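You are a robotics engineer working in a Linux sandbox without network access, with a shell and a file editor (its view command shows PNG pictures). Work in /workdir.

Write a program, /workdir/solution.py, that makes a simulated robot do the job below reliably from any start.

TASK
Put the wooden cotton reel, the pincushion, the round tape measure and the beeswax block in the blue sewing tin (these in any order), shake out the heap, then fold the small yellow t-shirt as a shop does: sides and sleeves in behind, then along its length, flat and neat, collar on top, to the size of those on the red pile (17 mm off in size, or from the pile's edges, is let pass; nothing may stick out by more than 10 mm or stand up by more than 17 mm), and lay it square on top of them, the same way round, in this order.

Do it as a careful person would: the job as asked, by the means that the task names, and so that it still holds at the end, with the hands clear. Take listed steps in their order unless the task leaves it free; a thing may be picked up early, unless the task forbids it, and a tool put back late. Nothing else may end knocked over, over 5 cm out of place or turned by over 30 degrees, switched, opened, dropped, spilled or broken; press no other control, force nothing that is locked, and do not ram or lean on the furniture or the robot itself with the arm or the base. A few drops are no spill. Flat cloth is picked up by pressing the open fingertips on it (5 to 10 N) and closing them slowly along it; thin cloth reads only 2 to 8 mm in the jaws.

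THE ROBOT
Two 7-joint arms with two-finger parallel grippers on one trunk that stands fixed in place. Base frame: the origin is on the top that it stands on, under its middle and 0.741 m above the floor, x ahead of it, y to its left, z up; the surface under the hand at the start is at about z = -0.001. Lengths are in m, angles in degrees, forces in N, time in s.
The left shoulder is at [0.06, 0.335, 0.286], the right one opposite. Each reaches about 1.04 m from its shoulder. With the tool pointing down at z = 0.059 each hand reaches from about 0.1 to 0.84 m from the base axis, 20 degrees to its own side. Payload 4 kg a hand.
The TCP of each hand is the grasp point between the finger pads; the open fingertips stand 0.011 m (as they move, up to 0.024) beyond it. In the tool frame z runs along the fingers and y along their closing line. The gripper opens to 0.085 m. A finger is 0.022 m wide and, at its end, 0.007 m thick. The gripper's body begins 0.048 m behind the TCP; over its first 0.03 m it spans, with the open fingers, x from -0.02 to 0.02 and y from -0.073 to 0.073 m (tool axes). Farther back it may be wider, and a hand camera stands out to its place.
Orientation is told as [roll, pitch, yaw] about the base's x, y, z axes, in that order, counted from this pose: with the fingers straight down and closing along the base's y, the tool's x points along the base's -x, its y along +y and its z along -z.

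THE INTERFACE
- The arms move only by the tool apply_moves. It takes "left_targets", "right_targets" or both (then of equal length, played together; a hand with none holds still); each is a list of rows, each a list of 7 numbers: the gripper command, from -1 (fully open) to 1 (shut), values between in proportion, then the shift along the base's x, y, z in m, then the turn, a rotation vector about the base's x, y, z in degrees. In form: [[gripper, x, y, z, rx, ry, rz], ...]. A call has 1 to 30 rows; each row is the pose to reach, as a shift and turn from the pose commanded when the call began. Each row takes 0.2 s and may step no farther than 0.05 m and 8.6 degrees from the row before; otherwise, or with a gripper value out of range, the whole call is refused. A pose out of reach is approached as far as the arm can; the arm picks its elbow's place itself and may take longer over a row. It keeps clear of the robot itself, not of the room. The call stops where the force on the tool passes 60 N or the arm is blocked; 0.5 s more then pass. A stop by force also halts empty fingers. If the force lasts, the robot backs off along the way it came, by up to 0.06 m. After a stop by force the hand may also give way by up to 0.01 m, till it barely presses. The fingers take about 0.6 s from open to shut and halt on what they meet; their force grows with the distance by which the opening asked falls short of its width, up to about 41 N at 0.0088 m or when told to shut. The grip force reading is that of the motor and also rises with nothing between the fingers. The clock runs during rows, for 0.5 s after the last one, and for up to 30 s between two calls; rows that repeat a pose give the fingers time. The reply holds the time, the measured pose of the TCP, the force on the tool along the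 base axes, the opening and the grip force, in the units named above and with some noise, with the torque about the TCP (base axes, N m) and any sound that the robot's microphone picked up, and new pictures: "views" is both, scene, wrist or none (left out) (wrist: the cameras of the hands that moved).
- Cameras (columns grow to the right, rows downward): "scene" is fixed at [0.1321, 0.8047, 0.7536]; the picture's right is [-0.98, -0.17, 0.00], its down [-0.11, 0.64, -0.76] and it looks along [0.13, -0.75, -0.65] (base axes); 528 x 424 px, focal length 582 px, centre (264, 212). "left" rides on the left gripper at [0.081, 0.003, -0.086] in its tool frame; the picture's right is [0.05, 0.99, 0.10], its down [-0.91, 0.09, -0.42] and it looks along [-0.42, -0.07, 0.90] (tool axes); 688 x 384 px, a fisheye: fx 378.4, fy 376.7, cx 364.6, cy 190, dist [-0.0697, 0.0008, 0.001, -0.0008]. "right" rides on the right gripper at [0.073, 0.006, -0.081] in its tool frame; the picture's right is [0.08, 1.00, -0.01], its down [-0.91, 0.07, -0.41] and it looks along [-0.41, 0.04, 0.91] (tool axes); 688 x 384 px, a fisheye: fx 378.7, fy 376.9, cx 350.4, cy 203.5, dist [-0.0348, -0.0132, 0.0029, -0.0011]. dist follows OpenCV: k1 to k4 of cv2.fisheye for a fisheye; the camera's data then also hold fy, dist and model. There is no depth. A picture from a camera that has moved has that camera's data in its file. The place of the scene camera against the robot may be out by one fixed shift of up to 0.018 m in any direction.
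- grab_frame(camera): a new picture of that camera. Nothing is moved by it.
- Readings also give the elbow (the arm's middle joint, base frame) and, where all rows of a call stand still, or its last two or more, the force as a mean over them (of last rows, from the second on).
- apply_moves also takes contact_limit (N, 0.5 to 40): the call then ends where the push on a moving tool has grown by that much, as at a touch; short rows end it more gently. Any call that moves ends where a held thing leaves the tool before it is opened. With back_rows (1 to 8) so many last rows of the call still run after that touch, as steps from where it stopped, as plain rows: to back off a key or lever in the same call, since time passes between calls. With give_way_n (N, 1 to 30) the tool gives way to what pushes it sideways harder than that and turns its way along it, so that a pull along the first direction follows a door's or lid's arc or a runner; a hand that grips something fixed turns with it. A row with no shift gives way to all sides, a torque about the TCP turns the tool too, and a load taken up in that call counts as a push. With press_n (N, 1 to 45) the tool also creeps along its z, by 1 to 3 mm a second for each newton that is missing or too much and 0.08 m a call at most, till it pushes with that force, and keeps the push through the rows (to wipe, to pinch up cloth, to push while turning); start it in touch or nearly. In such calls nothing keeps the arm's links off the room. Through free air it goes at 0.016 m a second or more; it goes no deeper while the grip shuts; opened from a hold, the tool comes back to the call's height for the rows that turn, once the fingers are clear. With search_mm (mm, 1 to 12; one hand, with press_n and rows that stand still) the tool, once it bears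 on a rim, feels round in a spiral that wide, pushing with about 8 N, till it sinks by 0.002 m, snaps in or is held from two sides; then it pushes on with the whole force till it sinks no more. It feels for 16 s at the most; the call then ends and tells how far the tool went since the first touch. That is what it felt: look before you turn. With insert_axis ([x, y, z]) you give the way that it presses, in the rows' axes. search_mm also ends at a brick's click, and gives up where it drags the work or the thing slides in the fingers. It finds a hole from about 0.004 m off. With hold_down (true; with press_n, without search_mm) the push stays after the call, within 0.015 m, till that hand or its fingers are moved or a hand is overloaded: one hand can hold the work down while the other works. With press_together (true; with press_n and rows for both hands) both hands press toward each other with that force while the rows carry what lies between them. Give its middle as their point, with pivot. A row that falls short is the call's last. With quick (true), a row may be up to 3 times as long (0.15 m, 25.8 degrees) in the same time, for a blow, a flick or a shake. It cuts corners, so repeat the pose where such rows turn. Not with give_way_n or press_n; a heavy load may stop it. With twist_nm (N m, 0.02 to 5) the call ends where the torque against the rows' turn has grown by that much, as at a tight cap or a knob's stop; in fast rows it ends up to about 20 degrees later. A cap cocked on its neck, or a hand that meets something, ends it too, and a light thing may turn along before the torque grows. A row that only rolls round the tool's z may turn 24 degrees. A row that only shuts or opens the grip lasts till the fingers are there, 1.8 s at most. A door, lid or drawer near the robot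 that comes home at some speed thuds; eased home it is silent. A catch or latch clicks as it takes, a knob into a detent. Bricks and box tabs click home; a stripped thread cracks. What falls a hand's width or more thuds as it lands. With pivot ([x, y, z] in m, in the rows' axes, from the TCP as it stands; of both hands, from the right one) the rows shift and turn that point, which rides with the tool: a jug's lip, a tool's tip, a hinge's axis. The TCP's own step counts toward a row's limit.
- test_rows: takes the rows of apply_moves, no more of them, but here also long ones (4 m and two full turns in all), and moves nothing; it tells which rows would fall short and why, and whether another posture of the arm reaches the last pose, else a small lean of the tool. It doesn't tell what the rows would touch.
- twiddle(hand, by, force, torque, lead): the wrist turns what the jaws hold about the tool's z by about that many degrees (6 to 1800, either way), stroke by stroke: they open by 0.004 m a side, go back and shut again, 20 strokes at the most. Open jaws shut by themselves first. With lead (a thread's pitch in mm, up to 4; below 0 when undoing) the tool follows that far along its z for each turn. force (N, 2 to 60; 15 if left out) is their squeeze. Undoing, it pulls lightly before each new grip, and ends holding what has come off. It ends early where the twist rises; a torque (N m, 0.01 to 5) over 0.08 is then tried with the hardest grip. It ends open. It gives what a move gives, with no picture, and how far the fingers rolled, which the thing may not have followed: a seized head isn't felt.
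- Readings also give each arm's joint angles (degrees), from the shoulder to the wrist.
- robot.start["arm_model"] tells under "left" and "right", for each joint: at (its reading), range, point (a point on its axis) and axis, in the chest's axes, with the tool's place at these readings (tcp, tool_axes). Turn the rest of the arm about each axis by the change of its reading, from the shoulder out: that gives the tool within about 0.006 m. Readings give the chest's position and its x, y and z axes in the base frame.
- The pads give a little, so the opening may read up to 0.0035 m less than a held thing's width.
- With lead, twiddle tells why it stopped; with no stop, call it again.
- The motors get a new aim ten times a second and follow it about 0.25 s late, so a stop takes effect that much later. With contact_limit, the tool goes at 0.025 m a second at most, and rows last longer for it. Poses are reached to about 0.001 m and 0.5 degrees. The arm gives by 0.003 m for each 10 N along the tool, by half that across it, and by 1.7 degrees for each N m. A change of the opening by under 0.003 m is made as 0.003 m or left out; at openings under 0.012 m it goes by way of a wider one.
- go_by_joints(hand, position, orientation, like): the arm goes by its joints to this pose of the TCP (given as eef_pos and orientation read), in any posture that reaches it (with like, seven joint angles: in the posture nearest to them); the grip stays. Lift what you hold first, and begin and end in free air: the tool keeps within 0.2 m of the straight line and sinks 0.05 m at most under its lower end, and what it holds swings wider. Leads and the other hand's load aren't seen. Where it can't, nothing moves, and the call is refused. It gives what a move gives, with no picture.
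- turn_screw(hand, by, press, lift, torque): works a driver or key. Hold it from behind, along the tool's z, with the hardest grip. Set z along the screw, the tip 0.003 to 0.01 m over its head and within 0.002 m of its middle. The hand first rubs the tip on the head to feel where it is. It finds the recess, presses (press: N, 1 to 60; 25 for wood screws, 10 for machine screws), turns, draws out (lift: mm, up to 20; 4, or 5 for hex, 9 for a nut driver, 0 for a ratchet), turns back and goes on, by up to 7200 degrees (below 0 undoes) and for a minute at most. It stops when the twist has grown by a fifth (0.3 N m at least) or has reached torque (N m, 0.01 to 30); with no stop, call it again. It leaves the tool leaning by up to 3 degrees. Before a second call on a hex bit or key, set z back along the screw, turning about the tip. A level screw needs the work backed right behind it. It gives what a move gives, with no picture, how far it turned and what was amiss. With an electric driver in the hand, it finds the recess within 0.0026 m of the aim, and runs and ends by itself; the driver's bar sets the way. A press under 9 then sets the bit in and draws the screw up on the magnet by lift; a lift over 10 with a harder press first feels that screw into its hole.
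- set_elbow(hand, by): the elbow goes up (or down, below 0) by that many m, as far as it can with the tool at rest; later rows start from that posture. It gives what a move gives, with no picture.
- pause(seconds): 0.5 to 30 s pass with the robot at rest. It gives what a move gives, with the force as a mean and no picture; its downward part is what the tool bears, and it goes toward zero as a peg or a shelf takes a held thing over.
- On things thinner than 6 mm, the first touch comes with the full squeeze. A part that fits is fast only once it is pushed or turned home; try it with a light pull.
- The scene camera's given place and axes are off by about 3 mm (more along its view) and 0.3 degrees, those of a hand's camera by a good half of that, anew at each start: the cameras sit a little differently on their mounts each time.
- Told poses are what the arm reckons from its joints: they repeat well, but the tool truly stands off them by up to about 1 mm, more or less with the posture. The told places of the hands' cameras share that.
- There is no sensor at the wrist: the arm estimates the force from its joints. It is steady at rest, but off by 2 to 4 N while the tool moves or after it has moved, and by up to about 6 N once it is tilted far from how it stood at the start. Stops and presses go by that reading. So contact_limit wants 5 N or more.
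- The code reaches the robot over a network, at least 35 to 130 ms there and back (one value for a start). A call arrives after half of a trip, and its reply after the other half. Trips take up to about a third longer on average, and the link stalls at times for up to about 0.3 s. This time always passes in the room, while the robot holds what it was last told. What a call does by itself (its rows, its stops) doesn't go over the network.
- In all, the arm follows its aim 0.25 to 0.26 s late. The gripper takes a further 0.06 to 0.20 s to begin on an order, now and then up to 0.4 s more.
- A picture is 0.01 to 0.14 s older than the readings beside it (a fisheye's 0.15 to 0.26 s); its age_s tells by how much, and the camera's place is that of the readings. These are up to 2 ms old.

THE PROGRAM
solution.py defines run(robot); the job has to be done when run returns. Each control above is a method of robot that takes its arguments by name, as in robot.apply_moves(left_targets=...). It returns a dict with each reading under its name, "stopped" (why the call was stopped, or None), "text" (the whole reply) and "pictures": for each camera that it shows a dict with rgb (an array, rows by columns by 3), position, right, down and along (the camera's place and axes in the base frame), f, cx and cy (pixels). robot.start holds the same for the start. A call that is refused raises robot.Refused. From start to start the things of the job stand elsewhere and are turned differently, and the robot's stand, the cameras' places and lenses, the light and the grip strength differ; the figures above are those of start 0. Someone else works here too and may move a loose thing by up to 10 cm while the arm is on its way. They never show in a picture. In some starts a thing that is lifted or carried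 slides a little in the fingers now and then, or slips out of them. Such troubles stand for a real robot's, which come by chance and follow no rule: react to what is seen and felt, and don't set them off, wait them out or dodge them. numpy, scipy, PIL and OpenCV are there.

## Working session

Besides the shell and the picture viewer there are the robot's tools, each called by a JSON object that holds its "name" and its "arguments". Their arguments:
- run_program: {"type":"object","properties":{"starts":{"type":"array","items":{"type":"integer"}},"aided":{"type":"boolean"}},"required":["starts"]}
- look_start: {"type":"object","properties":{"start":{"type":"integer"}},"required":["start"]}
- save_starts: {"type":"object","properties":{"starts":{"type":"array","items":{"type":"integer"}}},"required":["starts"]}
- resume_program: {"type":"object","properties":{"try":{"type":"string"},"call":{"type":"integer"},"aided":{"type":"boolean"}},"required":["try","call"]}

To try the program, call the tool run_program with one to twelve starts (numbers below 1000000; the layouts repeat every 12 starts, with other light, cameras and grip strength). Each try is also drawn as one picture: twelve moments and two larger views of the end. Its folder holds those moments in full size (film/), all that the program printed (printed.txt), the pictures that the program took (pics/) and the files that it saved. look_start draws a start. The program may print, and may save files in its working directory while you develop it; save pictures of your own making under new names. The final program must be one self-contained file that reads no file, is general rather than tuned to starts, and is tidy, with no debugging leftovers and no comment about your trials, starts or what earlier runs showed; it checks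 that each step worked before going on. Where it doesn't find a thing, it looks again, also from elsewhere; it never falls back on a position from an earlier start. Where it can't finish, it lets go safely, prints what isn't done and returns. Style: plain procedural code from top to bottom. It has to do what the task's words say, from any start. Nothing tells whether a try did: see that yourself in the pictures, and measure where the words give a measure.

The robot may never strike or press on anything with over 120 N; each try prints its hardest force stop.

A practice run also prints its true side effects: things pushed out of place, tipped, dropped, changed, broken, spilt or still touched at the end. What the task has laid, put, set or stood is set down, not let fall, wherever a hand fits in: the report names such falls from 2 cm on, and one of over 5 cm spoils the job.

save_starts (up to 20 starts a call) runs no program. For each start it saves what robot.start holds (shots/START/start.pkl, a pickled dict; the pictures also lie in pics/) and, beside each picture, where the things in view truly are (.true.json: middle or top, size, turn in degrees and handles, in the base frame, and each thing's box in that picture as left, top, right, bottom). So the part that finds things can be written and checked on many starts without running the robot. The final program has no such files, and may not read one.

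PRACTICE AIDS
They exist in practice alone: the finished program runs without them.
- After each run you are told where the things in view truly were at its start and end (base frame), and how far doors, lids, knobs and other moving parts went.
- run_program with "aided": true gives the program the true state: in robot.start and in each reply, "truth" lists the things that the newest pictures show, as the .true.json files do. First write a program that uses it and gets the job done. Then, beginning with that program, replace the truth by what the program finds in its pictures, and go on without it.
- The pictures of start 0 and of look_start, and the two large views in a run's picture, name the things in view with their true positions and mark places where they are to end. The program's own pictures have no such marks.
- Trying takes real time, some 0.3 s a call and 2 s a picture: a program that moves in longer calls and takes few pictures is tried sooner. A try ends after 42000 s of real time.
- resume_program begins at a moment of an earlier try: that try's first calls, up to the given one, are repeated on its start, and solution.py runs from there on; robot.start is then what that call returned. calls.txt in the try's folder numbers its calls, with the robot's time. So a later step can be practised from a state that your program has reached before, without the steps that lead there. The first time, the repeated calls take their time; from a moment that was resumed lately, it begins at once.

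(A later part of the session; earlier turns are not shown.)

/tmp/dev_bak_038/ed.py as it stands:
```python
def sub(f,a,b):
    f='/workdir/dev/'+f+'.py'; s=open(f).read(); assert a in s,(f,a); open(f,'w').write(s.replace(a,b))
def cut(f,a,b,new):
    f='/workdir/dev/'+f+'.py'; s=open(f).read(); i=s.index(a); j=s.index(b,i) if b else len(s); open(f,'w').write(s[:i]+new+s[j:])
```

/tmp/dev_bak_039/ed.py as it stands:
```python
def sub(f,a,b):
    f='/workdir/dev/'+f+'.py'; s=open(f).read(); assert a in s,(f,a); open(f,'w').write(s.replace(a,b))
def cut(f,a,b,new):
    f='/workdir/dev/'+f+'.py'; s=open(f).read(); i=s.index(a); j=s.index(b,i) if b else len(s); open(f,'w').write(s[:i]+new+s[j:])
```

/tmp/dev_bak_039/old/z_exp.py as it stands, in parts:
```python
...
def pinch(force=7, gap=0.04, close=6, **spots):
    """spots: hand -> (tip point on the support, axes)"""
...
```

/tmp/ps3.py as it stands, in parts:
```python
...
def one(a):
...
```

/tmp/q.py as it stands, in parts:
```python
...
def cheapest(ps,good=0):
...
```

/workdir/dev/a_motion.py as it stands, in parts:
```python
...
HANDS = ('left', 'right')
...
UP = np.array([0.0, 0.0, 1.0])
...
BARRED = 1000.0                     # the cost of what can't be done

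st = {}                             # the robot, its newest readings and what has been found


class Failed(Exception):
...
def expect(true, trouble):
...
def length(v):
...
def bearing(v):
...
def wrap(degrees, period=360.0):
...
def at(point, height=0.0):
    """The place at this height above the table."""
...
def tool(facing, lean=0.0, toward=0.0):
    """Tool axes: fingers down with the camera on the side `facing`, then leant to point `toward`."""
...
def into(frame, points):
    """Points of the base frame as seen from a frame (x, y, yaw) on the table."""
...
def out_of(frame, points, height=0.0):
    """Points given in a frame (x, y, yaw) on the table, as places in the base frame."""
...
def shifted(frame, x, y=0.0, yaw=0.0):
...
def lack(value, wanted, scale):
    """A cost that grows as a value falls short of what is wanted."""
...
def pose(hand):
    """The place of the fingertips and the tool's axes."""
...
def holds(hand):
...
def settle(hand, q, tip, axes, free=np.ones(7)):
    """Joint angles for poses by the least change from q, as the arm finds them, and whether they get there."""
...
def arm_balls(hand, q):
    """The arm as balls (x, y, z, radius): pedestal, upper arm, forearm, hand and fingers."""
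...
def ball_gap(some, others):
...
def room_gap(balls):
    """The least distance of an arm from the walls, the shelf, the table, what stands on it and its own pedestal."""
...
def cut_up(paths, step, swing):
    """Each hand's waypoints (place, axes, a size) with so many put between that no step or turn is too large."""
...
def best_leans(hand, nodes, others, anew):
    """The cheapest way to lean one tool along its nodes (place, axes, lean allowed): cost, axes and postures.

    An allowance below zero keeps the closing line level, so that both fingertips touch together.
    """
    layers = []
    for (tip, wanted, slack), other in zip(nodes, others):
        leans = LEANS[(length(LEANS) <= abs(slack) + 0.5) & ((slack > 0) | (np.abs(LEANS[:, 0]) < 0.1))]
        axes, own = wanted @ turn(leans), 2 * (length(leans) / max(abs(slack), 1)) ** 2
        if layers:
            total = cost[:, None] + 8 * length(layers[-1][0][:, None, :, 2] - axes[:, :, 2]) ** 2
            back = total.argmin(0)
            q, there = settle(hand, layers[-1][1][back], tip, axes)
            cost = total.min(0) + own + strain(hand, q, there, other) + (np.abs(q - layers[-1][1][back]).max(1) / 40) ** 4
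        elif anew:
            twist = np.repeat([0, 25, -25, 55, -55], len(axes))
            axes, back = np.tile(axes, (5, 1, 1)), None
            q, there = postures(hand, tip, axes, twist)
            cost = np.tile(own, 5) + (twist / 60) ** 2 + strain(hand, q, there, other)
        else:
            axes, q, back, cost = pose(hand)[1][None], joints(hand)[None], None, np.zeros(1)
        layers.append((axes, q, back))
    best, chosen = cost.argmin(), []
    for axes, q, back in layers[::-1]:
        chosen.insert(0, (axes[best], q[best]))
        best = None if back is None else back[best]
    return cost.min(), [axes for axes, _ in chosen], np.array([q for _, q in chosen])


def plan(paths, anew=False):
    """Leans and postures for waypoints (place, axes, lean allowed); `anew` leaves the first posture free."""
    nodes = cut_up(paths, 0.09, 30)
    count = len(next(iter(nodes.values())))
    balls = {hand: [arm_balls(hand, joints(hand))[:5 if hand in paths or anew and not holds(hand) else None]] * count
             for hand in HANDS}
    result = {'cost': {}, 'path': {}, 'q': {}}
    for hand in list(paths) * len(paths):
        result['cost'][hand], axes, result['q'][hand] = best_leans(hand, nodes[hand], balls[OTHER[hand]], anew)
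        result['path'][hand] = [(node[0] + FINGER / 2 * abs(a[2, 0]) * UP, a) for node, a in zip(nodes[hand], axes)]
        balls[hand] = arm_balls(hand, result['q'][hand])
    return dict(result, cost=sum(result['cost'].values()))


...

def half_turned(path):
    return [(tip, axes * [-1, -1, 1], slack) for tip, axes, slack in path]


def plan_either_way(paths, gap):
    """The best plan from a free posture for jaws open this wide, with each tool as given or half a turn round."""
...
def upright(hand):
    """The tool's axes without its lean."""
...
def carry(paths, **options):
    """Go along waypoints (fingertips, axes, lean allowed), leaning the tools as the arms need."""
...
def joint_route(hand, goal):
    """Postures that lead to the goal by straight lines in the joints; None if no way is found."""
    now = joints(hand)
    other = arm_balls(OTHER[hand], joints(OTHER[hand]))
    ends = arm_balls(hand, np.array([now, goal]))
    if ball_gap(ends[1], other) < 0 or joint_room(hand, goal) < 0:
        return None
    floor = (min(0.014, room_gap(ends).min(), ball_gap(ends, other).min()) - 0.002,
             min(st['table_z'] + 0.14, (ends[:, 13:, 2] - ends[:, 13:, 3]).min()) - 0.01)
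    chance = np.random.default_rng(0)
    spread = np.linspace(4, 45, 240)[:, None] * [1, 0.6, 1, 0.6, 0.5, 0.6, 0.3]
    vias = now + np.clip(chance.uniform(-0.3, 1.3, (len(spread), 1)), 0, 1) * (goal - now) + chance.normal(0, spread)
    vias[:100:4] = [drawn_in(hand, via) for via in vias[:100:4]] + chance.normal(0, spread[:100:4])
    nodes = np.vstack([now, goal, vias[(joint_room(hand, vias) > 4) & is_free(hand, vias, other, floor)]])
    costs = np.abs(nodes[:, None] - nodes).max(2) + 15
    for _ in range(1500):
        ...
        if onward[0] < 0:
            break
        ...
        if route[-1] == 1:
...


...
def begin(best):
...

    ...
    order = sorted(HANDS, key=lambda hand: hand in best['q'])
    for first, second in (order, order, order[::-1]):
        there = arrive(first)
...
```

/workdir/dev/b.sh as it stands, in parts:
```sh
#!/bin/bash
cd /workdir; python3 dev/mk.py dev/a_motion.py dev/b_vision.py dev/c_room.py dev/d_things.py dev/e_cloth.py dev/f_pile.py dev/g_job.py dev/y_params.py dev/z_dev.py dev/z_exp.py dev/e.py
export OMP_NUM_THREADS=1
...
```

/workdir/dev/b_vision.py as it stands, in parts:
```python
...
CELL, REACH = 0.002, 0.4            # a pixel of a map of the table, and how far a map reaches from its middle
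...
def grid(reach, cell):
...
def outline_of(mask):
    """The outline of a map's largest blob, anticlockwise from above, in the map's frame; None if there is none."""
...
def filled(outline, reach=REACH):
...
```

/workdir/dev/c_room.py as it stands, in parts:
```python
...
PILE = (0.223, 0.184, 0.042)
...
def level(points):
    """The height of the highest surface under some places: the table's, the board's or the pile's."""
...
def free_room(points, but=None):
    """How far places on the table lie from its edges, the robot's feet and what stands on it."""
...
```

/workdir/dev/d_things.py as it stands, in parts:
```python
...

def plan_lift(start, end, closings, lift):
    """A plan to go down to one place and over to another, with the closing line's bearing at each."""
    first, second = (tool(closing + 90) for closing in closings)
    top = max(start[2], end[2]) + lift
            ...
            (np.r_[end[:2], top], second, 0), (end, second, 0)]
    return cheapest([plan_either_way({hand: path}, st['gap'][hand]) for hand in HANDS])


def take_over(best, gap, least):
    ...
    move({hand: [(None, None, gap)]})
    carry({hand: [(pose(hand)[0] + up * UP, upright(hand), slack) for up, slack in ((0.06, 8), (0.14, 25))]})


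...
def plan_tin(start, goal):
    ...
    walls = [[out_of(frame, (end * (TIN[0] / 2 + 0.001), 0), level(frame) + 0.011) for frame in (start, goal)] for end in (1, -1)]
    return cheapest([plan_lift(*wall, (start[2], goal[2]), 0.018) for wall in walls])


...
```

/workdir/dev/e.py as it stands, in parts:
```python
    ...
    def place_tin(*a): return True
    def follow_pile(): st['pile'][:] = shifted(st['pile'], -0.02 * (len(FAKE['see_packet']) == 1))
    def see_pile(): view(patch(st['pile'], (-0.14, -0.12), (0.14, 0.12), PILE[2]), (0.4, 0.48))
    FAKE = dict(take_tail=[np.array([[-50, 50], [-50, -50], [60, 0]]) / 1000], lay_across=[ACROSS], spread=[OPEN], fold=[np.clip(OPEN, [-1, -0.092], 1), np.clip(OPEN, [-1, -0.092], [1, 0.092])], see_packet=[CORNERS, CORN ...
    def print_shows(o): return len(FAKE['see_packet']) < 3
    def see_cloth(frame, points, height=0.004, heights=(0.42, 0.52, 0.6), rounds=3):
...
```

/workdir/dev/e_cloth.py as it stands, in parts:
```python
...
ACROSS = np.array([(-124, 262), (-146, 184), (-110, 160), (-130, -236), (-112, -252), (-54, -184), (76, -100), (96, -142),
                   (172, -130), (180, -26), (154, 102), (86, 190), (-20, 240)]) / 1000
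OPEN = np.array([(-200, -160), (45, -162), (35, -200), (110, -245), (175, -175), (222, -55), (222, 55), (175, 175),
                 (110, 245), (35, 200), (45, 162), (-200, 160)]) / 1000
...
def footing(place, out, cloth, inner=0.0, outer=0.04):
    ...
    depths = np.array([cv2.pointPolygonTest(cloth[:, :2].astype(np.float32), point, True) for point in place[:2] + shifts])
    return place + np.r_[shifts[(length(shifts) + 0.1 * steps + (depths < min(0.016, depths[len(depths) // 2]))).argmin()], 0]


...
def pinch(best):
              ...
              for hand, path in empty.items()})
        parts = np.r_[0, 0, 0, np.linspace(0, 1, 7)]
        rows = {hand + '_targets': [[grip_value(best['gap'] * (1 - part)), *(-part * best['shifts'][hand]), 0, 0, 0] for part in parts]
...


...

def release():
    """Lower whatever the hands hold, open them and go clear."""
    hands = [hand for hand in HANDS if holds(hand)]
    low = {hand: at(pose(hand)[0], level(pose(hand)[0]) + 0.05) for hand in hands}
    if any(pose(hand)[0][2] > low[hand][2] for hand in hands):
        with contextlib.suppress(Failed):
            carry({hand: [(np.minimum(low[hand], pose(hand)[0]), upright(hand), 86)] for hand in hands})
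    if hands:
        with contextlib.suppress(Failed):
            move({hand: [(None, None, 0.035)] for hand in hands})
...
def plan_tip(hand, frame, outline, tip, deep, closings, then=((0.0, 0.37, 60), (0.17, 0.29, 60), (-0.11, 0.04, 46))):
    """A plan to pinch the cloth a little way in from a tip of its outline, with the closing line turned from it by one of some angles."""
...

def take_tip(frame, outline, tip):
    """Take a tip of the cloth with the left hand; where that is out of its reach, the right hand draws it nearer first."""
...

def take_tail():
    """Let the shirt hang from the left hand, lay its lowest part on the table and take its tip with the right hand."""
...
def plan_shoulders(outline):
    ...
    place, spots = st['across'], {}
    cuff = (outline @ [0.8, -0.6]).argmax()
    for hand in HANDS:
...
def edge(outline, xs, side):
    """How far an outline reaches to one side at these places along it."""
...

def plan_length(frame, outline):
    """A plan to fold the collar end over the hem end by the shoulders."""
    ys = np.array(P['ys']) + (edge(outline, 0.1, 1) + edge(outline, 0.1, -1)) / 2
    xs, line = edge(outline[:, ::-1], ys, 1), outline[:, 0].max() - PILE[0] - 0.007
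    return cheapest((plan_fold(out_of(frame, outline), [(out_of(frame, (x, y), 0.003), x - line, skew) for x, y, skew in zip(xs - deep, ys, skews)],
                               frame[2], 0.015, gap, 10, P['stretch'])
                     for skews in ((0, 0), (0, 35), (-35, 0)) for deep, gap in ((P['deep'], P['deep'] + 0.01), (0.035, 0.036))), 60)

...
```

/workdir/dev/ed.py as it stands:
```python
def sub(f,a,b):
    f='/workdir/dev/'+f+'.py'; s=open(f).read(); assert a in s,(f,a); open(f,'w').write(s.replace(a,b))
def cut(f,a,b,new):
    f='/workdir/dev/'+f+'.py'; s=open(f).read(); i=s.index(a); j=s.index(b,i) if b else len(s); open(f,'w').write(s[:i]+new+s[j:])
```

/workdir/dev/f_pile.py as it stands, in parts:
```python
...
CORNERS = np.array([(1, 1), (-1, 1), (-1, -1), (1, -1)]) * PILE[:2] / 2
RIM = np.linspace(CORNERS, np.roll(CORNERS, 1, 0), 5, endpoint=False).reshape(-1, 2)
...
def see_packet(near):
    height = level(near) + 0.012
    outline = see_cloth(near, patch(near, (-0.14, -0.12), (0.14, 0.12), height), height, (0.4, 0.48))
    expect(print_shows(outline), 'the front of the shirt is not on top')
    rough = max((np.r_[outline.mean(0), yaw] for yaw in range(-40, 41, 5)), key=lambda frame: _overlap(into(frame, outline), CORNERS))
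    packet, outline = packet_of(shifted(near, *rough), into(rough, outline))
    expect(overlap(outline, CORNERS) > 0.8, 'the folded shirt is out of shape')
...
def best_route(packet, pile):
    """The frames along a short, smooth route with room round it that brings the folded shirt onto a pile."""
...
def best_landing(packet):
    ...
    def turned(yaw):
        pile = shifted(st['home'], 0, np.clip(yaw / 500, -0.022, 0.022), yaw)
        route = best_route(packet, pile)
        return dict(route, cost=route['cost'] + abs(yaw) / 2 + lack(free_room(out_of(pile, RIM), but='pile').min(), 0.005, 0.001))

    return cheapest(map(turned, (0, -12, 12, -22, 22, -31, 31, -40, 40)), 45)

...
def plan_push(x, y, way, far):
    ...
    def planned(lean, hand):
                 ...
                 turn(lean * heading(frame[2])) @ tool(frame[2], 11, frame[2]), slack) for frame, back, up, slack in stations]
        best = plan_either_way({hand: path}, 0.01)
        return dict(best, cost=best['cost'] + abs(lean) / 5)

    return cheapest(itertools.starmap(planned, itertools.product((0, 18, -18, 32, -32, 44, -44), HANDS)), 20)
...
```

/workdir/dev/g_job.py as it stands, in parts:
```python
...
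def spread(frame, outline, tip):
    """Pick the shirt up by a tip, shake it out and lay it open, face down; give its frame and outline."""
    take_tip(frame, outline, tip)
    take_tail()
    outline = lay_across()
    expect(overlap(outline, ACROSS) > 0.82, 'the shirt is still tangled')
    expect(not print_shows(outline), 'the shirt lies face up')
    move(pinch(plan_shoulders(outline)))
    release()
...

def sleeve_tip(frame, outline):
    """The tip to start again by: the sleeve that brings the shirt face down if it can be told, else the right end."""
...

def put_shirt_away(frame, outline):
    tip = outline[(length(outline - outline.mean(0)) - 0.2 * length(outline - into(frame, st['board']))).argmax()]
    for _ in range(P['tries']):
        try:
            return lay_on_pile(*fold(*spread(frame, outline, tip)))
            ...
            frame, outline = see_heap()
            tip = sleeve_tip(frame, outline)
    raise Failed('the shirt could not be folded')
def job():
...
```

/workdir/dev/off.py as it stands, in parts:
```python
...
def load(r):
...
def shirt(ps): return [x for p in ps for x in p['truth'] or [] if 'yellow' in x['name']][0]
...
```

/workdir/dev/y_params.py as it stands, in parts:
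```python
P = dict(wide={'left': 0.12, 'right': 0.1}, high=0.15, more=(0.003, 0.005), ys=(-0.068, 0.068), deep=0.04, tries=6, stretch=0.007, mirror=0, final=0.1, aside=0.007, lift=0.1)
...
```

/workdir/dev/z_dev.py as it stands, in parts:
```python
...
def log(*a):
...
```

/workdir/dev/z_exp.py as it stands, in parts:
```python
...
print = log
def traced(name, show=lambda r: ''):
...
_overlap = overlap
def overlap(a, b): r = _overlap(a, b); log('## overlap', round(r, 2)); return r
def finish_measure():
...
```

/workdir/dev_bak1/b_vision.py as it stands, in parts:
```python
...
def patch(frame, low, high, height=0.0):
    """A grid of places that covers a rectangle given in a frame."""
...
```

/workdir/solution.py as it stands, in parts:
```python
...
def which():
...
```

```bash
cd /workdir && cat > /tmp/ed2.py <<'EOF'
exec(open('/workdir/dev/ed.py').read())
# tin: lean allowed
sub('d_things','''def plan_lift(start, end, closings, lift):
    """A plan to go down to one place and over to another, with the closing line's bearing at each."""
    first, second = (tool(closing + 90) for closing in closings)''','''def plan_lift(start, end, closings, lift, lean=0):
    """A plan to go down to one place and over to another, with the closing line's bearing at each."""
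    first, second = (tool(closing + 90, lean, closing + 90) for closing in closings)''')
sub('d_things','''    return cheapest([plan_either_way({hand: path}, st['gap'][hand]) for hand in HANDS])
''','''    return dearer(cheapest(plan_either_way({hand: path}, st['gap'][hand]) for hand in HANDS), abs(lean))
''')
sub('d_things',"return cheapest([plan_lift(*wall, (start[2], goal[2]), 0.018) for wall in walls])",
 "return cheapest((cheapest(plan_lift(*wall, (start[2], goal[2]), 0.018, lean) for wall in walls) for lean in (0, 18, -18)), 30)")
sub('a_motion','''def half_turned(path):''','''def dearer(one, by):
    return dict(one, cost=one['cost'] + by)


def half_turned(path):''')
sub('f_pile','''        route = best_route(packet, pile)
        return dict(route, cost=route['cost'] + abs(yaw) / 2 + lack(free_room(out_of(pile, RIM), but='pile').min(), 0.005, 0.001))
''','''        return dearer(best_route(packet, pile), abs(yaw) / 2 + lack(free_room(out_of(pile, RIM), but='pile').min(), 0.005, 0.001))
''')
sub('f_pile','''        best = plan_either_way({hand: path}, 0.01)
        return dict(best, cost=best['cost'] + abs(lean) / 5)
''','''        return dearer(plan_either_way({hand: path}, 0.01), abs(lean) / 5)
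''')
# pinch
sub('e_cloth',"parts = np.r_[0, 0, 0, np.linspace(0, 1, 7)]","parts = np.r_[np.zeros(5), np.linspace(0, 1, 7)]")
sub('e_cloth',"(depths < min(0.016, depths[len(depths) // 2]))","(depths < np.clip(depths[len(depths) // 2], 0.011, 0.016))")
# best_fit
open('/workdir/dev/b_vision.py','a').write('''

def best_fit(outline, shape, most):
    """The frame, turned by no more than `most`, in which an outline is most like a shape."""
    middle, own = (grid(REACH, CELL)[filled(points)].mean(0) for points in (outline, shape))
    return max((shifted(np.r_[middle, yaw], *-own) for yaw in range(-most, most + 1, 3)), key=lambda frame: _overlap(into(frame, outline), shape))
''')
sub('f_pile',"    rough = max((np.r_[outline.mean(0), yaw] for yaw in range(-40, 41, 5)), key=lambda frame: _overlap(into(frame, outline), CORNERS))\n","    rough = best_fit(outline, CORNERS, 36)\n")
sub('f_pile',"""    height = level(near) + 0.012
""","""    height, st['loose'] = level(near) + 0.012, near[2]
""")
sub('e_cloth',"cuff = (outline @ [0.8, -0.6]).argmax()","cuff = (into(best_fit(outline, ACROSS, 24), outline) @ [0.8, -0.6]).argmax()")
sub('g_job',"expect(overlap(outline, ACROSS) > 0.82,","expect(overlap(into(best_fit(outline, ACROSS, 24), outline), ACROSS) > 0.86,")
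# strip frame
cut('e_cloth','def plan_length(frame, outline):','    xs, line = edge','''def plan_length(frame, outline):
    """A plan to fold the collar end over the hem end by the shoulders."""
    xs = np.r_[-0.17:-0.08:0.02, 0.08:0.17:0.02]
    slope, offset = np.polyfit(xs, (edge(outline, xs, 1) + edge(outline, xs, -1)) / 2, 1)
    shift = np.array([0, offset, np.degrees(np.arctan(slope))])
    frame, outline, ys = shifted(frame, *shift), into(shift, outline), np.array(P['ys'])
''')
# release
cut('e_cloth','def release():','    if hands:','''def release():
    """Lower whatever the hands hold, from high up toward the folding place, open them and go clear."""
    hands = [hand for hand in HANDS if holds(hand)]
    heights = {hand: pose(hand)[0][2] - st['table_z'] - level(pose(hand)[0]) for hand in hands}
    if max(heights.values(), default=0) > 0.05:
        lows = {hand: pose(hand)[0] + 0.5 * (heights[hand] > 0.2) * (at(st['place']) - pose(hand)[0]) for hand in hands}
        with contextlib.suppress(Failed):
            carry({hand: [(at(low, level(low) + 0.05), upright(hand), 86)] for hand, low in lows.items()})
''')
# take_tip
cut('e_cloth','def take_tip(frame, outline, tip):','def take_tail():','''def far_corner(frame, outline, way):
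    """The corner of an outline that lies farthest toward a bearing."""
    along, across = into(np.r_[outline.mean(0), way - frame[2]], outline).T
    return outline[(along + 0.35 * np.abs(across)).argmax()]


def take_tip(frame, outline, tip):
    """Take a tip of the cloth with the left hand; where that is out of its reach, the right hand draws it nearer first."""
    deep, closings = 0.035 if level(out_of(frame, outline)) == PILE[2] else 0.018, (0, 45, -45, 90)
    best = plan_tip('left', frame, outline, tip, deep, closings)
    if best['cost'] >= BARRED:
        pinch(plan_tip('right', frame, outline, tip, deep, closings, then=()))
        frame, (start, _), axes = shifted(st['place'], 0.15, 0.2), pose('right'), upright('right')
        carry({'right': [(start + 0.08 * UP, axes, 60), (at(frame, 0.06), axes, 60)]})
        release()
        outline = see_cloth(frame, patch(frame, (-0.12, -0.12), (0.12, 0.12)), 0.01, rounds=1)
        best = plan_tip('left', frame, outline, far_corner(frame, outline, bearing(at(frame) - start)), 0.018, closings)
    pinch(best)


''')
cut('g_job','def sleeve_tip(frame, outline):','def put_shirt_away','')
sub('g_job',"tip = sleeve_tip(frame, outline)","tip = far_corner(frame, outline, st['loose'])")
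sub('g_job',"""    take_tip(frame, outline, tip)
    take_tail()
""","""    st['loose'] += 100
    take_tip(frame, outline, tip)
    st['loose'] = st['place'][2]
    take_tail()
""")
sub('g_job',"""    expect(not print_shows(outline), 'the shirt lies face up')
    frame, outline = lined_up""","""    st['loose'] += -90 if print_shows(outline) else 90
    expect(not print_shows(outline), 'the shirt lies face up')
    frame, outline = lined_up""")
sub('g_job',"""def put_shirt_away(frame, outline):
""","""def put_shirt_away(frame, outline):
    \"\"\"Shake out, fold and lay the shirt. After a mishap it is taken again by its far corner on the side st['loose'].\"\"\"
    st['loose'] = st['place'][2]
""")
EOF
python3 /tmp/ed2.py && cat > dev/e_main.py <<'EOF'
def main():
    st['table_z'] = -0.004
    variants()
    try: job()
    finally: finish_measure()
def variants():
    n = which()[0]; P.update(tries=3); log('## variant', P, which())
traced('survey', lambda r: (st['table'], st['table_z'])); traced('fill_tin'); traced('see_pile', lambda r: st['pile']); traced('choose_place', lambda r: (into(st['table'], st['place']), st['place'][2] - st['table'][2] + 90, into(st['place'], st['across'])))
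traced('move_tin', lambda r: st['tin']); traced('spread'); traced('see_packet', lambda r: (into(st['pile'], r[0]), round(wrap(r[0][2] - st['pile'][2])), np.ptp(r[1], axis=0))); traced('follow_pile', lambda r: (st['pile'], into(st['home'], st['pile']), round(st['pile'][2] - st['home'][2]))); traced('push', lambda r: (into(st['home'], st['pile']), round(st['pile'][2] - st['home'][2]))); traced('next_push', lambda r: r); traced('edges_off', lambda r: r); traced('lay_on_pile')
traced('best_landing', lambda r: (st.update(route=r['frames']), round(r['cost']), round(r['pile'][2] - st['home'][2])))
traced('see_cloth'); traced('see_things', lambda r: np.array(list(st['things'].values())).ravel())
EOF
python3 - <<'EOF'
exec(open('/workdir/dev/ed.py').read())
sub('e_dry',"see_packet=[CORNERS, CORNERS + [0, 0.012], CORNERS])","see_packet=[CORNERS, CORNERS])")
sub('e_dry',"def follow_pile(): st['pile'][:] = shifted(st['pile'], -0.02 * (len(FAKE['see_packet']) == 1))","def follow_pile(): st['pile'][:] = shifted(st['pile'], P.pop('drawn', 0))\n    P['drawn'] = -0.025")
sub('e_dry',"len(FAKE['see_packet']) < 3","len(FAKE['see_packet']) < 2")
EOF
sed -i 's#dev/z_exp.py dev/e.py#dev/z_exp.py dev/e_dry.py dev/e.py#' dev/b.sh; cp dev/e_main.py dev/e.py; cat dev/mk.py; time dev/b.sh 7 11 6 1 9 0; grep -hE "^## (best_landing|push|next_push)" /tmp/dry{7,11,6,1,9,0}/out.txt
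```

```text
import sys,pickle,glob,json,numpy as np,os
keys={}
if os.path.exists('dev/keys.pkl'): keys=pickle.load(open('dev/keys.pkl','rb'))
for f in glob.glob('shots/*/start.pkl'):
    n=int(f.split('/')[1])
    if n in [v[0] for v in keys.values()]: continue
    s=pickle.load(open(f,'rb'))
    zt=[t['foot_top_z'][0] for c in ('scene','left','right') for t in json.load(open(f'shots/{n}/pics/000_{c}.true.json'))['things'] if t['name']=='mending board'][0]
    keys[tuple(s['left_eef_pos'][:2])]=(n,zt)
pickle.dump(keys,open('dev/keys.pkl','wb'))
L=pickle.load(open('dev/layouts.pkl','rb'))
lay={i:([float(x) for x in B]+[float(a+90)],{k:(t['centre'][:2]+[t['yaw']],t['size'][:2]+[t['foot_top_z'][1]-T['mending board']['foot_top_z'][0]]) for k,t in T.items() if k in('mending board','blue sewing tin','dark willow basket','wicker basket','folded red t-shirt')}) for i,(a,B,u,v,T) in L.items()}
src=''.join(open(f).read() for f in sys.argv[1:])
src+=f"\nKEYS={keys!r}\nLAY={lay!r}\ndef which():\n    p=np.array(st['robot'].start['left_eef_pos'][:2]); return KEYS[min(KEYS,key=lambda k:np.abs(p-k).sum())]\n"
s=pickle.load(open('shots/0/start.pkl','rb'))
src+=f"ARM0={ {k:s[k] for k in ('arm_model','chest position')}!r}\n"
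open('solution.py','w').write(src); compile(src,'s','exec')
7:  t 107.3  run; main; job; g; move_tin; take_over; carry; move; check_rows;Failed: the right arm does not reach;

11:  t 480.4 
6:  t 363.6 
1:  t 386.7 
9:  t 351.6 
0:  t 344.2 
## best_landing call 30 (None, 53, -40)
## best_landing call 33 (None, 58, -40)
## best_landing call 111 (None, 58, -40)
## next_push call 111 [  0.112  -0.06  180.      0.066]
## push call 117 (array([-0.051,  0.028]), -12)
## next_push call 122 [-0.112  0.06  20.     0.102]
## push call 129 (array([-0.001, -0.019]), -40)
## push call 155 (array([ 0.002, -0.021]), -40)
## next_push call 159 [  0.112   0.06  160.      0.072]
## push call 163 (array([-0.045, -0.011]), -20)
## next_push call 165 [ -0.112  -0.06  -20.      0.072]
## push call 170 (array([ 0.003, -0.004]), 0)
## best_landing call 21 (None, 42, -31)
## best_landing call 91 (None, 42, -31)
## next_push call 91 [  0.112  -0.06  200.      0.066]
## push call 95 (array([-0.04,  0.02]), -18)
## next_push call 99 [-0.112  0.06   0.     0.066]
## push call 103 (array([-0.   , -0.023]), -30)
## push call 126 (array([ 0.003, -0.025]), -30)
## next_push call 128 [ 0.075 -0.092 70.     0.09 ]
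## push call 132 (array([-0.002,  0.023]), 0)
## next_push call 134 [  0.      0.092 -90.      0.024]
## push call 138 (array([-0.002, -0.001]), 0)
## best_landing call 21 (None, 30, -12)
## best_landing call 98 (None, 36, -12)
## next_push call 98 [-0.112  0.06   0.     0.018]
## push call 102 (array([ 0.014, -0.007]), -3)
## next_push call 106 [  0.075   0.092 -90.      0.03 ]
## push call 110 (array([ 0.   , -0.025]), -11)
## push call 135 (array([ 0.004, -0.026]), -11)
## next_push call 137 [ 0.075 -0.092 90.     0.036]
## push call 142 (array([-0.007, -0.   ]), -2)
## best_landing call 20 (None, 29, 0)
## best_landing call 98 (None, 29, 0)
## push call 121 (array([0.004, 0.   ]), 0)
## best_landing call 22 (None, 31, 0)
## best_landing call 95 (None, 31, 0)
## push call 117 (array([ 0.004, -0.   ]), 0)
real	1m59.378s
user	3m36.398s
sys	0m10.140s
```

```bash
cd /workdir && python3 - <<'EOF'
exec(open('/workdir/dev/ed.py').read())
sub('d_things',"carry({hand: [(pose(hand)[0] + up * UP, upright(hand), slack) for up, slack in ((0.06, 8), (0.14, 25))]})","carry({hand: [(pose(hand)[0] + up * UP, pose(hand)[1], slack) for up, slack in ((0.06, 8), (0.14, 25))]})")
EOF
time dev/b.sh 7 2 3 4 5 8 10 31; grep -hE "^## (best_landing|push|next_push|move_tin)" /tmp/dry{7,2,3,4,5,8,10}/out.txt
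```

```text
7:  t 622.2 Starting again with the shirt: the arms find no way;Starting again with the shirt: the shirt is still tangled;Starting again with the shirt: the shirt is still tangled; run; main; job; put_shirt_away;Failed: the shirt could not be folded;

2:  t 353.4 
3:  t 420.0 
4:  t 498.7 
5:  t 332.8 
8:  t 317.0 
10:  t 333.8 
31:  t 440.9 Starting again with the shirt: an arm has no room for its move;Starting again with the shirt: the shirt is still tangled;Starting again with the shirt: the shirt is still tangled; run; main; job; put_shirt_away;Failed: the shirt could not be folded;

## best_landing call 30 (None, 53, -40)
## move_tin call 42 [  0.219   0.491 129.   ]
## best_landing call 121 (None, 53, -40)
## next_push call 121 [  0.112  -0.06  180.      0.066]
## push call 128 (array([-0.051,  0.028]), -12)
## next_push call 130 [-0.112  0.06  20.     0.09 ]
## push call 139 (array([-0.006, -0.012]), -37)
## best_landing call 20 (None, 35, 0)
## move_tin call 35 [ 0.574  0.8   93.   ]
## best_landing call 104 (None, 35, 0)
## push call 125 (array([0.004, 0.   ]), 0)
## move_tin call 142 [0.448 0.139 6.836]
## best_landing call 22 (None, 46, -22)
## move_tin call 38 [ 0.645  0.678 -2.5  ]
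## best_landing call 97 (None, 46, -22)
## next_push call 97 [  0.112   0.    200.      0.036]
## push call 101 (array([-0.034, -0.001]), -5)
## next_push call 105 [-0.112  0.06  20.     0.06 ]
## push call 109 (array([ 0.001, -0.022]), -22)
## push call 136 (array([ 0.005, -0.023]), -22)
## next_push call 140 [ 0.075 -0.092 90.     0.06 ]
## push call 144 (array([-0.008,  0.022]), -7)
## next_push call 148 [ -0.075   0.092 -90.      0.03 ]
## push call 152 (array([0.002, 0.001]), 0)
## move_tin call 170 [0.462 0.1   0.706]
## best_landing call 24 (None, 75, -31)
## move_tin call 37 [ 0.566 -0.773 89.   ]
## best_landing call 101 (None, 75, -31)
## next_push call 101 [  0.075   0.092 -90.      0.072]
## push call 106 (array([-0.036, -0.044]), -18)
## next_push call 110 [  0.112  -0.06  200.      0.06 ]
## push call 115 (array([-0.065, -0.016]), -34)
## next_push call 119 [-0.112 -0.06  20.     0.066]
## push call 126 (array([ 0.   , -0.022]), -31)
## push call 158 (array([ 0.003, -0.025]), -31)
## next_push call 162 [ 0.075 -0.092 70.     0.09 ]
## push call 168 (array([-0.001,  0.023]), -1)
## next_push call 172 [  0.      0.092 -90.      0.024]
## push call 178 (array([-0.001, -0.001]), -1)
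## move_tin call 195 [  0.447  -0.485 178.673]
## best_landing call 20 (None, 38, 0)
## move_tin call 34 [  0.662   0.706 215.   ]
## best_landing call 95 (None, 38, 0)
## push call 116 (array([0.004, 0.   ]), 0)
## move_tin call 132 [  0.45    0.036 174.294]
## best_landing call 19 (None, 38, 0)
## move_tin call 32 [  0.688   0.482 166.25 ]
## best_landing call 89 (None, 38, 0)
## push call 111 (array([0.004, 0.   ]), 0)
## move_tin call 126 [  0.421  -0.092 166.   ]
## best_landing call 18 (None, 36, 0)
## move_tin call 31 [  0.608   0.732 173.5  ]
## best_landing call 93 (None, 36, 0)
## push call 114 (array([0.004, 0.   ]), 0)
## move_tin call 129 [  0.407   0.015 177.26 ]
real	3m52.683s
user	6m51.907s
sys	0m15.327s
```

```bash
cd /workdir && for n in 7 31; do k=$(grep -n "Starting" /tmp/dry$n/out.txt | head -1 | cut -d: -f1); sed -n "$((k-9)),${k}p" /tmp/dry$n/out.txt | cut -c1-330; done; OMP_NUM_THREADS=1 python3 /tmp/t1.py 4;  python3 dev/plot.py $(for i in 4 7 11 3; do echo /tmp/dry$i/st.pkl; done)
```

```text
## see_cloth call 166 
## overlap 1.0
## see_packet call 166 (array([0., 0.]), 0, array([0.224, 0.184]))
## follow_pile call 166 (array([-0.137,  0.13 , 11.338]), array([-0.026,  0.003]), -37)
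## edges_off call 166 [0.001 0.    0.001 0.   ]
[167] go_by 0s t 467.8 +4.0 | r [0.138 0.113 0.294] lean 0 gap 0.025 F [0.0, 0.0, 0.0] q [80, 20, 0, 81, 0, 80, -3]
[168] go_by 0s t 471.8 +4.0 cpu 3.1 | l [0.086 0.543 0.263] lean 3 gap 0.01 F [0.0, 0.0, 0.0] q [25, 20, 135, 120, -15, 78, 104]
[169] go_by 0s t 475.8 +4.0 | r [ 0.09  -0.155  0.287] lean 0 gap 0.025 F [0.0, 0.0, 0.0] q [80, -18, 0, 120, 0, 78, -3]
goal {'left': (array([148.688,  29.979,   0.   ,  95.621,   4.125,  64.808,  17.879]), array([-0.276,  0.102,  0.142]))} [array([ 24.818,  20.   , 135.   , 120.   , -15.   ,  78.   , 103.67 ]), array([ 79.821, -18.   ,  -0.   , 120.   ,   0.   ,  78.   ,  -3.446])]
Starting again with the shirt: the arms find no way
[96] go_by 0s t 260.5 +4.0 | r [ 0.48  -0.173  0.278] lean 42 gap 0.025 F [0.0, 0.0, 0.0] q [-1, 39, 0, 67, -31, 103, 130]
[97] snap#18 right  top 0.11 open 0.21 own [[0.237, -0.208, 0.0], [0.174, -0.169, 0.0], [0.196, -0.05, 0.0], [0.167, -0.257, 0.0]] neck [0.117, -0.091, 0.005]
## see_cloth call 97 
[98] go_by 0s t 264.5 +4.0 cpu 2.0 | l [0.51  0.13  0.123] lean 0 gap 0.025 F [0.0, 0.0, 0.0] q [24, 34, 0, 91, 0, 55, 17]
[99] go_by 0s t 268.5 +4.0 | r [-0.013  0.078  0.3  ] lean 71 gap 0.025 F [0.0, 0.0, 0.0] q [51, 41, -17, 91, -46, 95, 118]
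[100] go_by 0s t 272.5 +4.0 | r [0.433 0.209 0.152] lean 22 gap 0.025 F [0.0, 0.0, 0.0] q [70, 57, 14, 44, 10, 82, 64]
[101] go_by 0s t 276.5 +4.0 | r [0.407 0.219 0.123] lean 16 gap 0.025 F [0.0, 0.0, 0.0] q [65, 59, 0, 41, 15, 84, 71]
[102] apply 0s t 277.8 +1.3 | l [0.51  0.13  0.001] lean 0 gap 0.05 F [0.0, 0.0, 0.0] q [24, 45, 0, 97, 0, 38, 17] | r [0.408 0.219 0.003] lean 8 gap 0.05 F [0.0, 0.0, 0.0] q [60, 64, -4, 53, 12, 66, 72]
[103] apply 0s t 280.9 +3.1 | l [0.494 0.111 0.001] lean 0 gap 0.003 F [0.0, 0.0, 0.0] q [27, 45, 0, 98, 0, 37, 15] | r [0.391 0.2   0.003] lean 8 gap 0.003 F [0.0, 0.0, 0.0] q [60, 60, -4, 61, 12, 61, 70]
Starting again with the shirt: an arm has no room for its move
L 4 pile [ 0.199 -0.109 10.61 ] table [0.908 0.519] packet [  0.305  -0.371 189.   ]
0.03 [(0, 106), (-15, 52), (-25, 45), (-35, 48), (-45, 35), (-55, 71)]
0 [(0, 83), (-15, 80), (-25, 51), (-35, 56), (-45, 53), (-55, 90)]
-0.03 [(0, 85), (-15, 89), (-25, 62), (-35, 89), (-45, 82), (-55, 95)]
-0.06 [(0, 91), (-15, 108), (-25, 89), (-35, 119), (-45, 102), (-55, 94)]
17.490716457366943
```

View /workdir/pics/a.png

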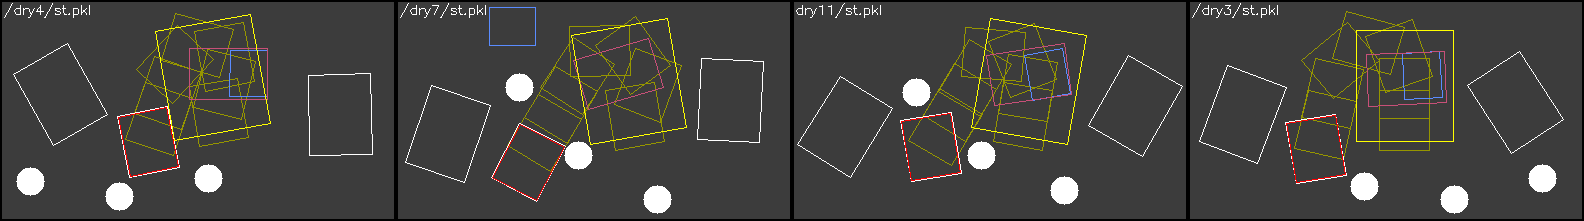

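```bash
cd /workdir && cat > /tmp/t6.py <<'EOF'
exec(open('/workdir/dev/off.py').read())
import time
s=pickle.load(open('/tmp/dry7/st.pkl','rb')); st.update(s); print(st['arm']['left']['side'],st['arm']['left']['stoop'])
st['gap']={'left':0.01,'right':0.025}
st['now']={'left_joint angles':[24.8,20,135,120,-15,78,103.7],'right_joint angles':[79.8,-18,0,120,0,78,-3]}
goal=np.array([148.688,29.979,0,95.621,4.125,64.808,17.879])
R=np.random.default_rng
for seed in range(8):
    np.random.default_rng=lambda _:R(seed); t=time.time(); r=joint_route('left',goal); print(seed,round(time.time()-t,1),None if r is None else [q.round().astype(int).tolist() for q in r[:-1]])
EOF
OMP_NUM_THREADS=1 python3 /tmp/t6.py; grep -E "go_by.*\| l " /tmp/dry7/out.txt | awk -F'[][]' '$2>115 && $2<170' | cut -c1-170 | sed 's/F \[[^]]*\]//'; grep -E "^cost|^why" /tmp/dry31/out.txt | head
```

```text
1.0 3.747099588972895
0 2.6 None
1 2.6 None
2 2.5 None
3 1.7 [[60, 27, 104, 130, -8, 68, 78], [27, 21, -122, 125, 15, 79, 12]]
4 2.4 [[83, 16, 112, 124, -5, 88, 56], [17, 13, -127, 121, 21, 82, 24]]
5 1.9 [[49, 26, 110, 135, -27, 83, 80], [34, 21, -125, 121, 9, 67, 21]]
6 2.5 None
7 2.4 None
[122] go_by 0s t 341.3 +4.0 cpu 14.8 | l [0.405 0.269 0.164] lean 0 gap 0.025  q [-25, 20, -45, 113, 18, 54, -149]
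[132] go_by 0s t 372.2 +4.0 cpu 2.7 | l [0.242 0.323 0.27 ] lean 3 gap 0.025  q [-115, 20, -135, 120, 15, 78, -149]
[134] go_by 0s t 380.2 +4.0 cpu 0.5 | l [-0.087  0.177  0.311] lean 4 gap 0.025  q [4, 21, -143, 114, 12, 79, -21]
[135] go_by 0s t 384.2 +4.0 | l [-0.42   0.257  0.159] lean 5 gap 0.025  q [162, 33, -10, 86, 1, 64, -13]
[136] go_by 0s t 388.2 +4.0 | l [-0.315  0.084  0.14 ] lean 11 gap 0.025  q [144, 35, 0, 87, -4, 69, -18]
[143] go_by 0s t 407.3 +4.0 | l [-0.24   0.078  0.306] lean 20 gap 0.01  q [150, 23, 0, 77, 12, 95, 104]
[149] go_by 0s t 423.3 +4.0 | l [-0.064  0.196  0.27 ] lean 3 gap 0.01  q [15, 20, -135, 120, 15, 78, 104]
[150] go_by 0s t 427.3 +4.0 cpu 2.4 | l [0.212 0.272 0.217] lean 17 gap 0.01  q [106, 21, 140, 134, -23, 79, 111]
[151] go_by 0s t 431.3 +4.0 | l [0.005 0.547 0.287] lean 4 gap 0.01  q [13, 24, 142, 118, -14, 78, 103]
[152] go_by 0s t 435.3 +4.0 | l [-0.094  0.753  0.294] lean 0 gap 0.01  q [-110, 20, 0, 81, 0, 80, 104]
[168] go_by 0s t 471.8 +4.0 cpu 3.1 | l [0.086 0.543 0.263] lean 3 gap 0.01  q [25, 20, 135, 120, -15, 78, 104]
```

```bash
cd /workdir && python3 - <<'EOF'
exec(open('/workdir/dev/ed.py').read())
sub('a_motion',"    chance = np.random.default_rng(0)\n","")
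sub('a_motion',"""st = {}                             # the robot, its newest readings and what has been found
""","""st = {}                             # the robot, its newest readings and what has been found
chance = np.random.default_rng(0)   # for the search of ways through the joints
""")
sub('a_motion',"for first, second in (order, order, order[::-1]):","for first, second in (order, order, order[::-1]) * 2:")
EOF
cat > /tmp/t7.py <<'EOF'
exec(open('/workdir/dev/off.py').read())
s=pickle.load(open('/tmp/dry31/st.pkl','rb')); st.update(s)
st['gap']={'left':0.025,'right':0.025}
st['now']={'left_joint angles':[24,34,0,91,0,55,17],'right_joint angles':[-1,39,0,67,-31,103,130]}
b=plan_length(st['place'],outline_of(filled(np.clip(OPEN, [-1, -0.092], [1, 0.092])))); print(b['cost'])
st['gap']={'left':0,'right':0}
B={h:arm_balls(h,b['q'][h]) for h in HANDS}
print(ball_gap(B['left'],B['right'])); print([room_gap(B[h]) for h in HANDS]); print(b['q']['right'].round())
rows=cut_up({h:[(*p,0) for p in b['path'][h][2:-2]] for h in HANDS},0.03,8)
Q={}
for h in HANDS:
    q=[b['q'][h][2]]
    for t,a,_ in rows[h][1:]: q.append(settle(h,q[-1],t,a)[0])
    Q[h]=arm_balls(h,np.array(q))
print(ball_gap(*Q.values()),[room_gap(Q[h]) for h in HANDS])
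EOF
OMP_NUM_THREADS=1 python3 /tmp/t7.py
```

```text
22.28478485987163
[0.034 0.045 0.027 0.026 0.039 0.03  0.041 0.053 0.03  0.026 0.023 0.016 0.027]
[array([0.032, 0.032, 0.032, 0.056, 0.08 , 0.088, 0.085, 0.084, 0.102, 0.12 , 0.078, 0.087, 0.141]), array([0.065, 0.065, 0.062, 0.093, 0.126, 0.188, 0.179, 0.168, 0.115, 0.06 , 0.071, 0.065, 0.049])]
[[ 65.  59.   0.  41.  15.  84.  71.]
 [ 65.  63.   0.  47.  16.  75.  69.]
 [ 60.  65.  -4.  53.  12.  65.  72.]
 [ 60.  55.  -4.  67.  13.  57.  70.]
 [ 68.  48.   1.  75.  18.  55.  62.]
 [ 70.  37.   1.  86.  18.  56.  60.]
 [ 73.  31.   2.  95.  20.  52.  55.]
 [ 77.  25.   2. 104.  21.  50.  51.]
 [ 74.  16.  -1. 120.  16.  40.  52.]
 [ 76.  20.  -2. 129.  15.  33.  48.]
 [ 37.  43. -19. 119.  -9.  40.  95.]
 [ 36.  38. -20. 124. -10.  39.  95.]
 [ 71.  10. -10. 135.  12.  35.  49.]]
[ 0.027  0.026  0.025  0.037  0.038  0.033  0.03   0.031  0.035  0.041  0.048  0.051  0.044  0.036  0.029  0.033  0.031  0.027 -0.015 -0.053 -0.047 -0.003  0.024] [array([0.032, 0.044, 0.056, 0.068, 0.08 , 0.102, 0.094, 0.087, 0.086, 0.084, 0.084, 0.084, 0.088, 0.094, 0.102, 0.106, 0.112, 0.12 , 0.121, 0.11 , 0.099, 0.089, 0.079]), array([0.062, 0.078, 0.093, 0.109, 0.126, 0.148, 0.169, 0.188, 0.186, 0.18 , 0.176, 0.169, 0.154, 0.133, 0.115, 0.101, 0.084, 0.062, 0.061, 0.063, 0.065, 0.068, 0.072])]
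```

```bash
cd /workdir && python3 - <<'EOF'
exec(open('/workdir/dev/ed.py').read())
sub('a_motion',"""            total = cost[:, None] + 8 * length(layers[-1][0][:, None, :, 2] - axes[:, :, 2]) ** 2
""","""            swing = length(layers[-1][0][:, None, :, 2] - axes[:, :, 2])
            total = cost[:, None] + 8 * swing ** 2 + (swing / 0.45) ** 6
""")
sub('a_motion',"""    return dict(result, cost=sum(result['cost'].values()))
""","""    halfway = [arm_balls(hand, (q[1:] + q[:-1]) / 2) for hand, q in result['q'].items()]
    crossing = len(halfway) == 2 and (ball_gap(*halfway) < 0).any()
    return dict(result, cost=sum(result['cost'].values()) + BARRED * crossing)
""")
EOF
OMP_NUM_THREADS=1 python3 /tmp/t7.py | head -17; time dev/b.sh 7 31 11 4 0 9
```

```text
30.48800973921901
[0.027 0.027 0.027 0.031 0.027 0.039 0.036 0.038 0.034 0.03  0.031 0.027 0.04 ]
[array([0.039, 0.039, 0.039, 0.047, 0.071, 0.08 , 0.074, 0.067, 0.075, 0.098, 0.096, 0.103, 0.131]), array([0.067, 0.067, 0.05 , 0.091, 0.116, 0.162, 0.148, 0.131, 0.095, 0.035, 0.02 , 0.02 , 0.048])]
[[ 69.  63.   0.  36.  23.  90.  68.]
 [ 69.  67.   0.  42.  24.  81.  64.]
 [ 69.  71.   0.  43.  24.  77.  62.]
 [ 70.  64.   0.  51.  24.  76.  61.]
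 [ 71.  58.  -0.  57.  24.  76.  60.]
 [ 76.  37.   2.  89.  29.  56.  47.]
 [ 80.  32.   3.  97.  31.  53.  42.]
 [ 84.  26.   3. 105.  32.  52.  37.]
 [ 86.  26.   0. 109.  26.  59.  35.]
 [ 86.  37.  -2. 106.  19.  65.  37.]
 [ 72.  44.  -6. 110.  11.  54.  51.]
 [ 60.  28. -13. 134.   9.  24.  59.]
 [ 71.  16. -10. 128.  10.  45.  50.]]
[0.027 0.029 0.031 0.031 0.026 0.015 0.023 0.039 0.036 0.035 0.036 0.038 0.036 0.035 0.033 0.033 0.032 0.03  0.034 0.038 0.032] [array([0.039, 0.047, 0.047, 0.06 , 0.072, 0.074, 0.077, 0.079, 0.076, 0.073, 0.069, 0.066, 0.067, 0.069, 0.073, 0.08 , 0.088, 0.096, 0.115, 0.12 , 0.096]), array([0.05 , 0.075, 0.092, 0.104, 0.116, 0.144, 0.164, 0.162, 0.156, 0.149, 0.142, 0.132, 0.121, 0.111, 0.096, 0.085, 0.062, 0.038, 0.029, 0.022, 0.02 ])]
7:  t 553.5 
31:  t 533.8 
11:  t 480.2 
4:  t 498.7 
0:  t 348.0 
9:  t 352.0 
real	4m2.480s
user	6m53.501s
sys	0m16.157s
```

```bash
cd /workdir && python3 - <<'EOF'
exec(open('/workdir/dev/ed.py').read())
sub('f_pile',"""        return dearer(best_route(packet, pile), abs(yaw) / 2 + lack(free_room(out_of(pile, RIM), but='pile').min(), 0.005, 0.001))
""","""        room = free_room(out_of(pile, RIM), but='pile').min()
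        return dearer(best_route(packet, pile), (yaw != 0) * (20 + abs(yaw) / 2 + lack(room, 0.005, 0.001)))
""")
sub('f_pile',"-40, 40)), 45)","-40, 40)), 65)")
EOF
dev/b.sh 4 1;  grep -hE "^## (best_landing)" /tmp/dry{4,1}/out.txt
```

```text
4:  t 369.8 
1:  t 386.7 
## best_landing call 24 (None, 89, 0)
## best_landing call 101 (None, 89, 0)
## best_landing call 21 (None, 50, -12)
## best_landing call 98 (None, 56, -12)
```

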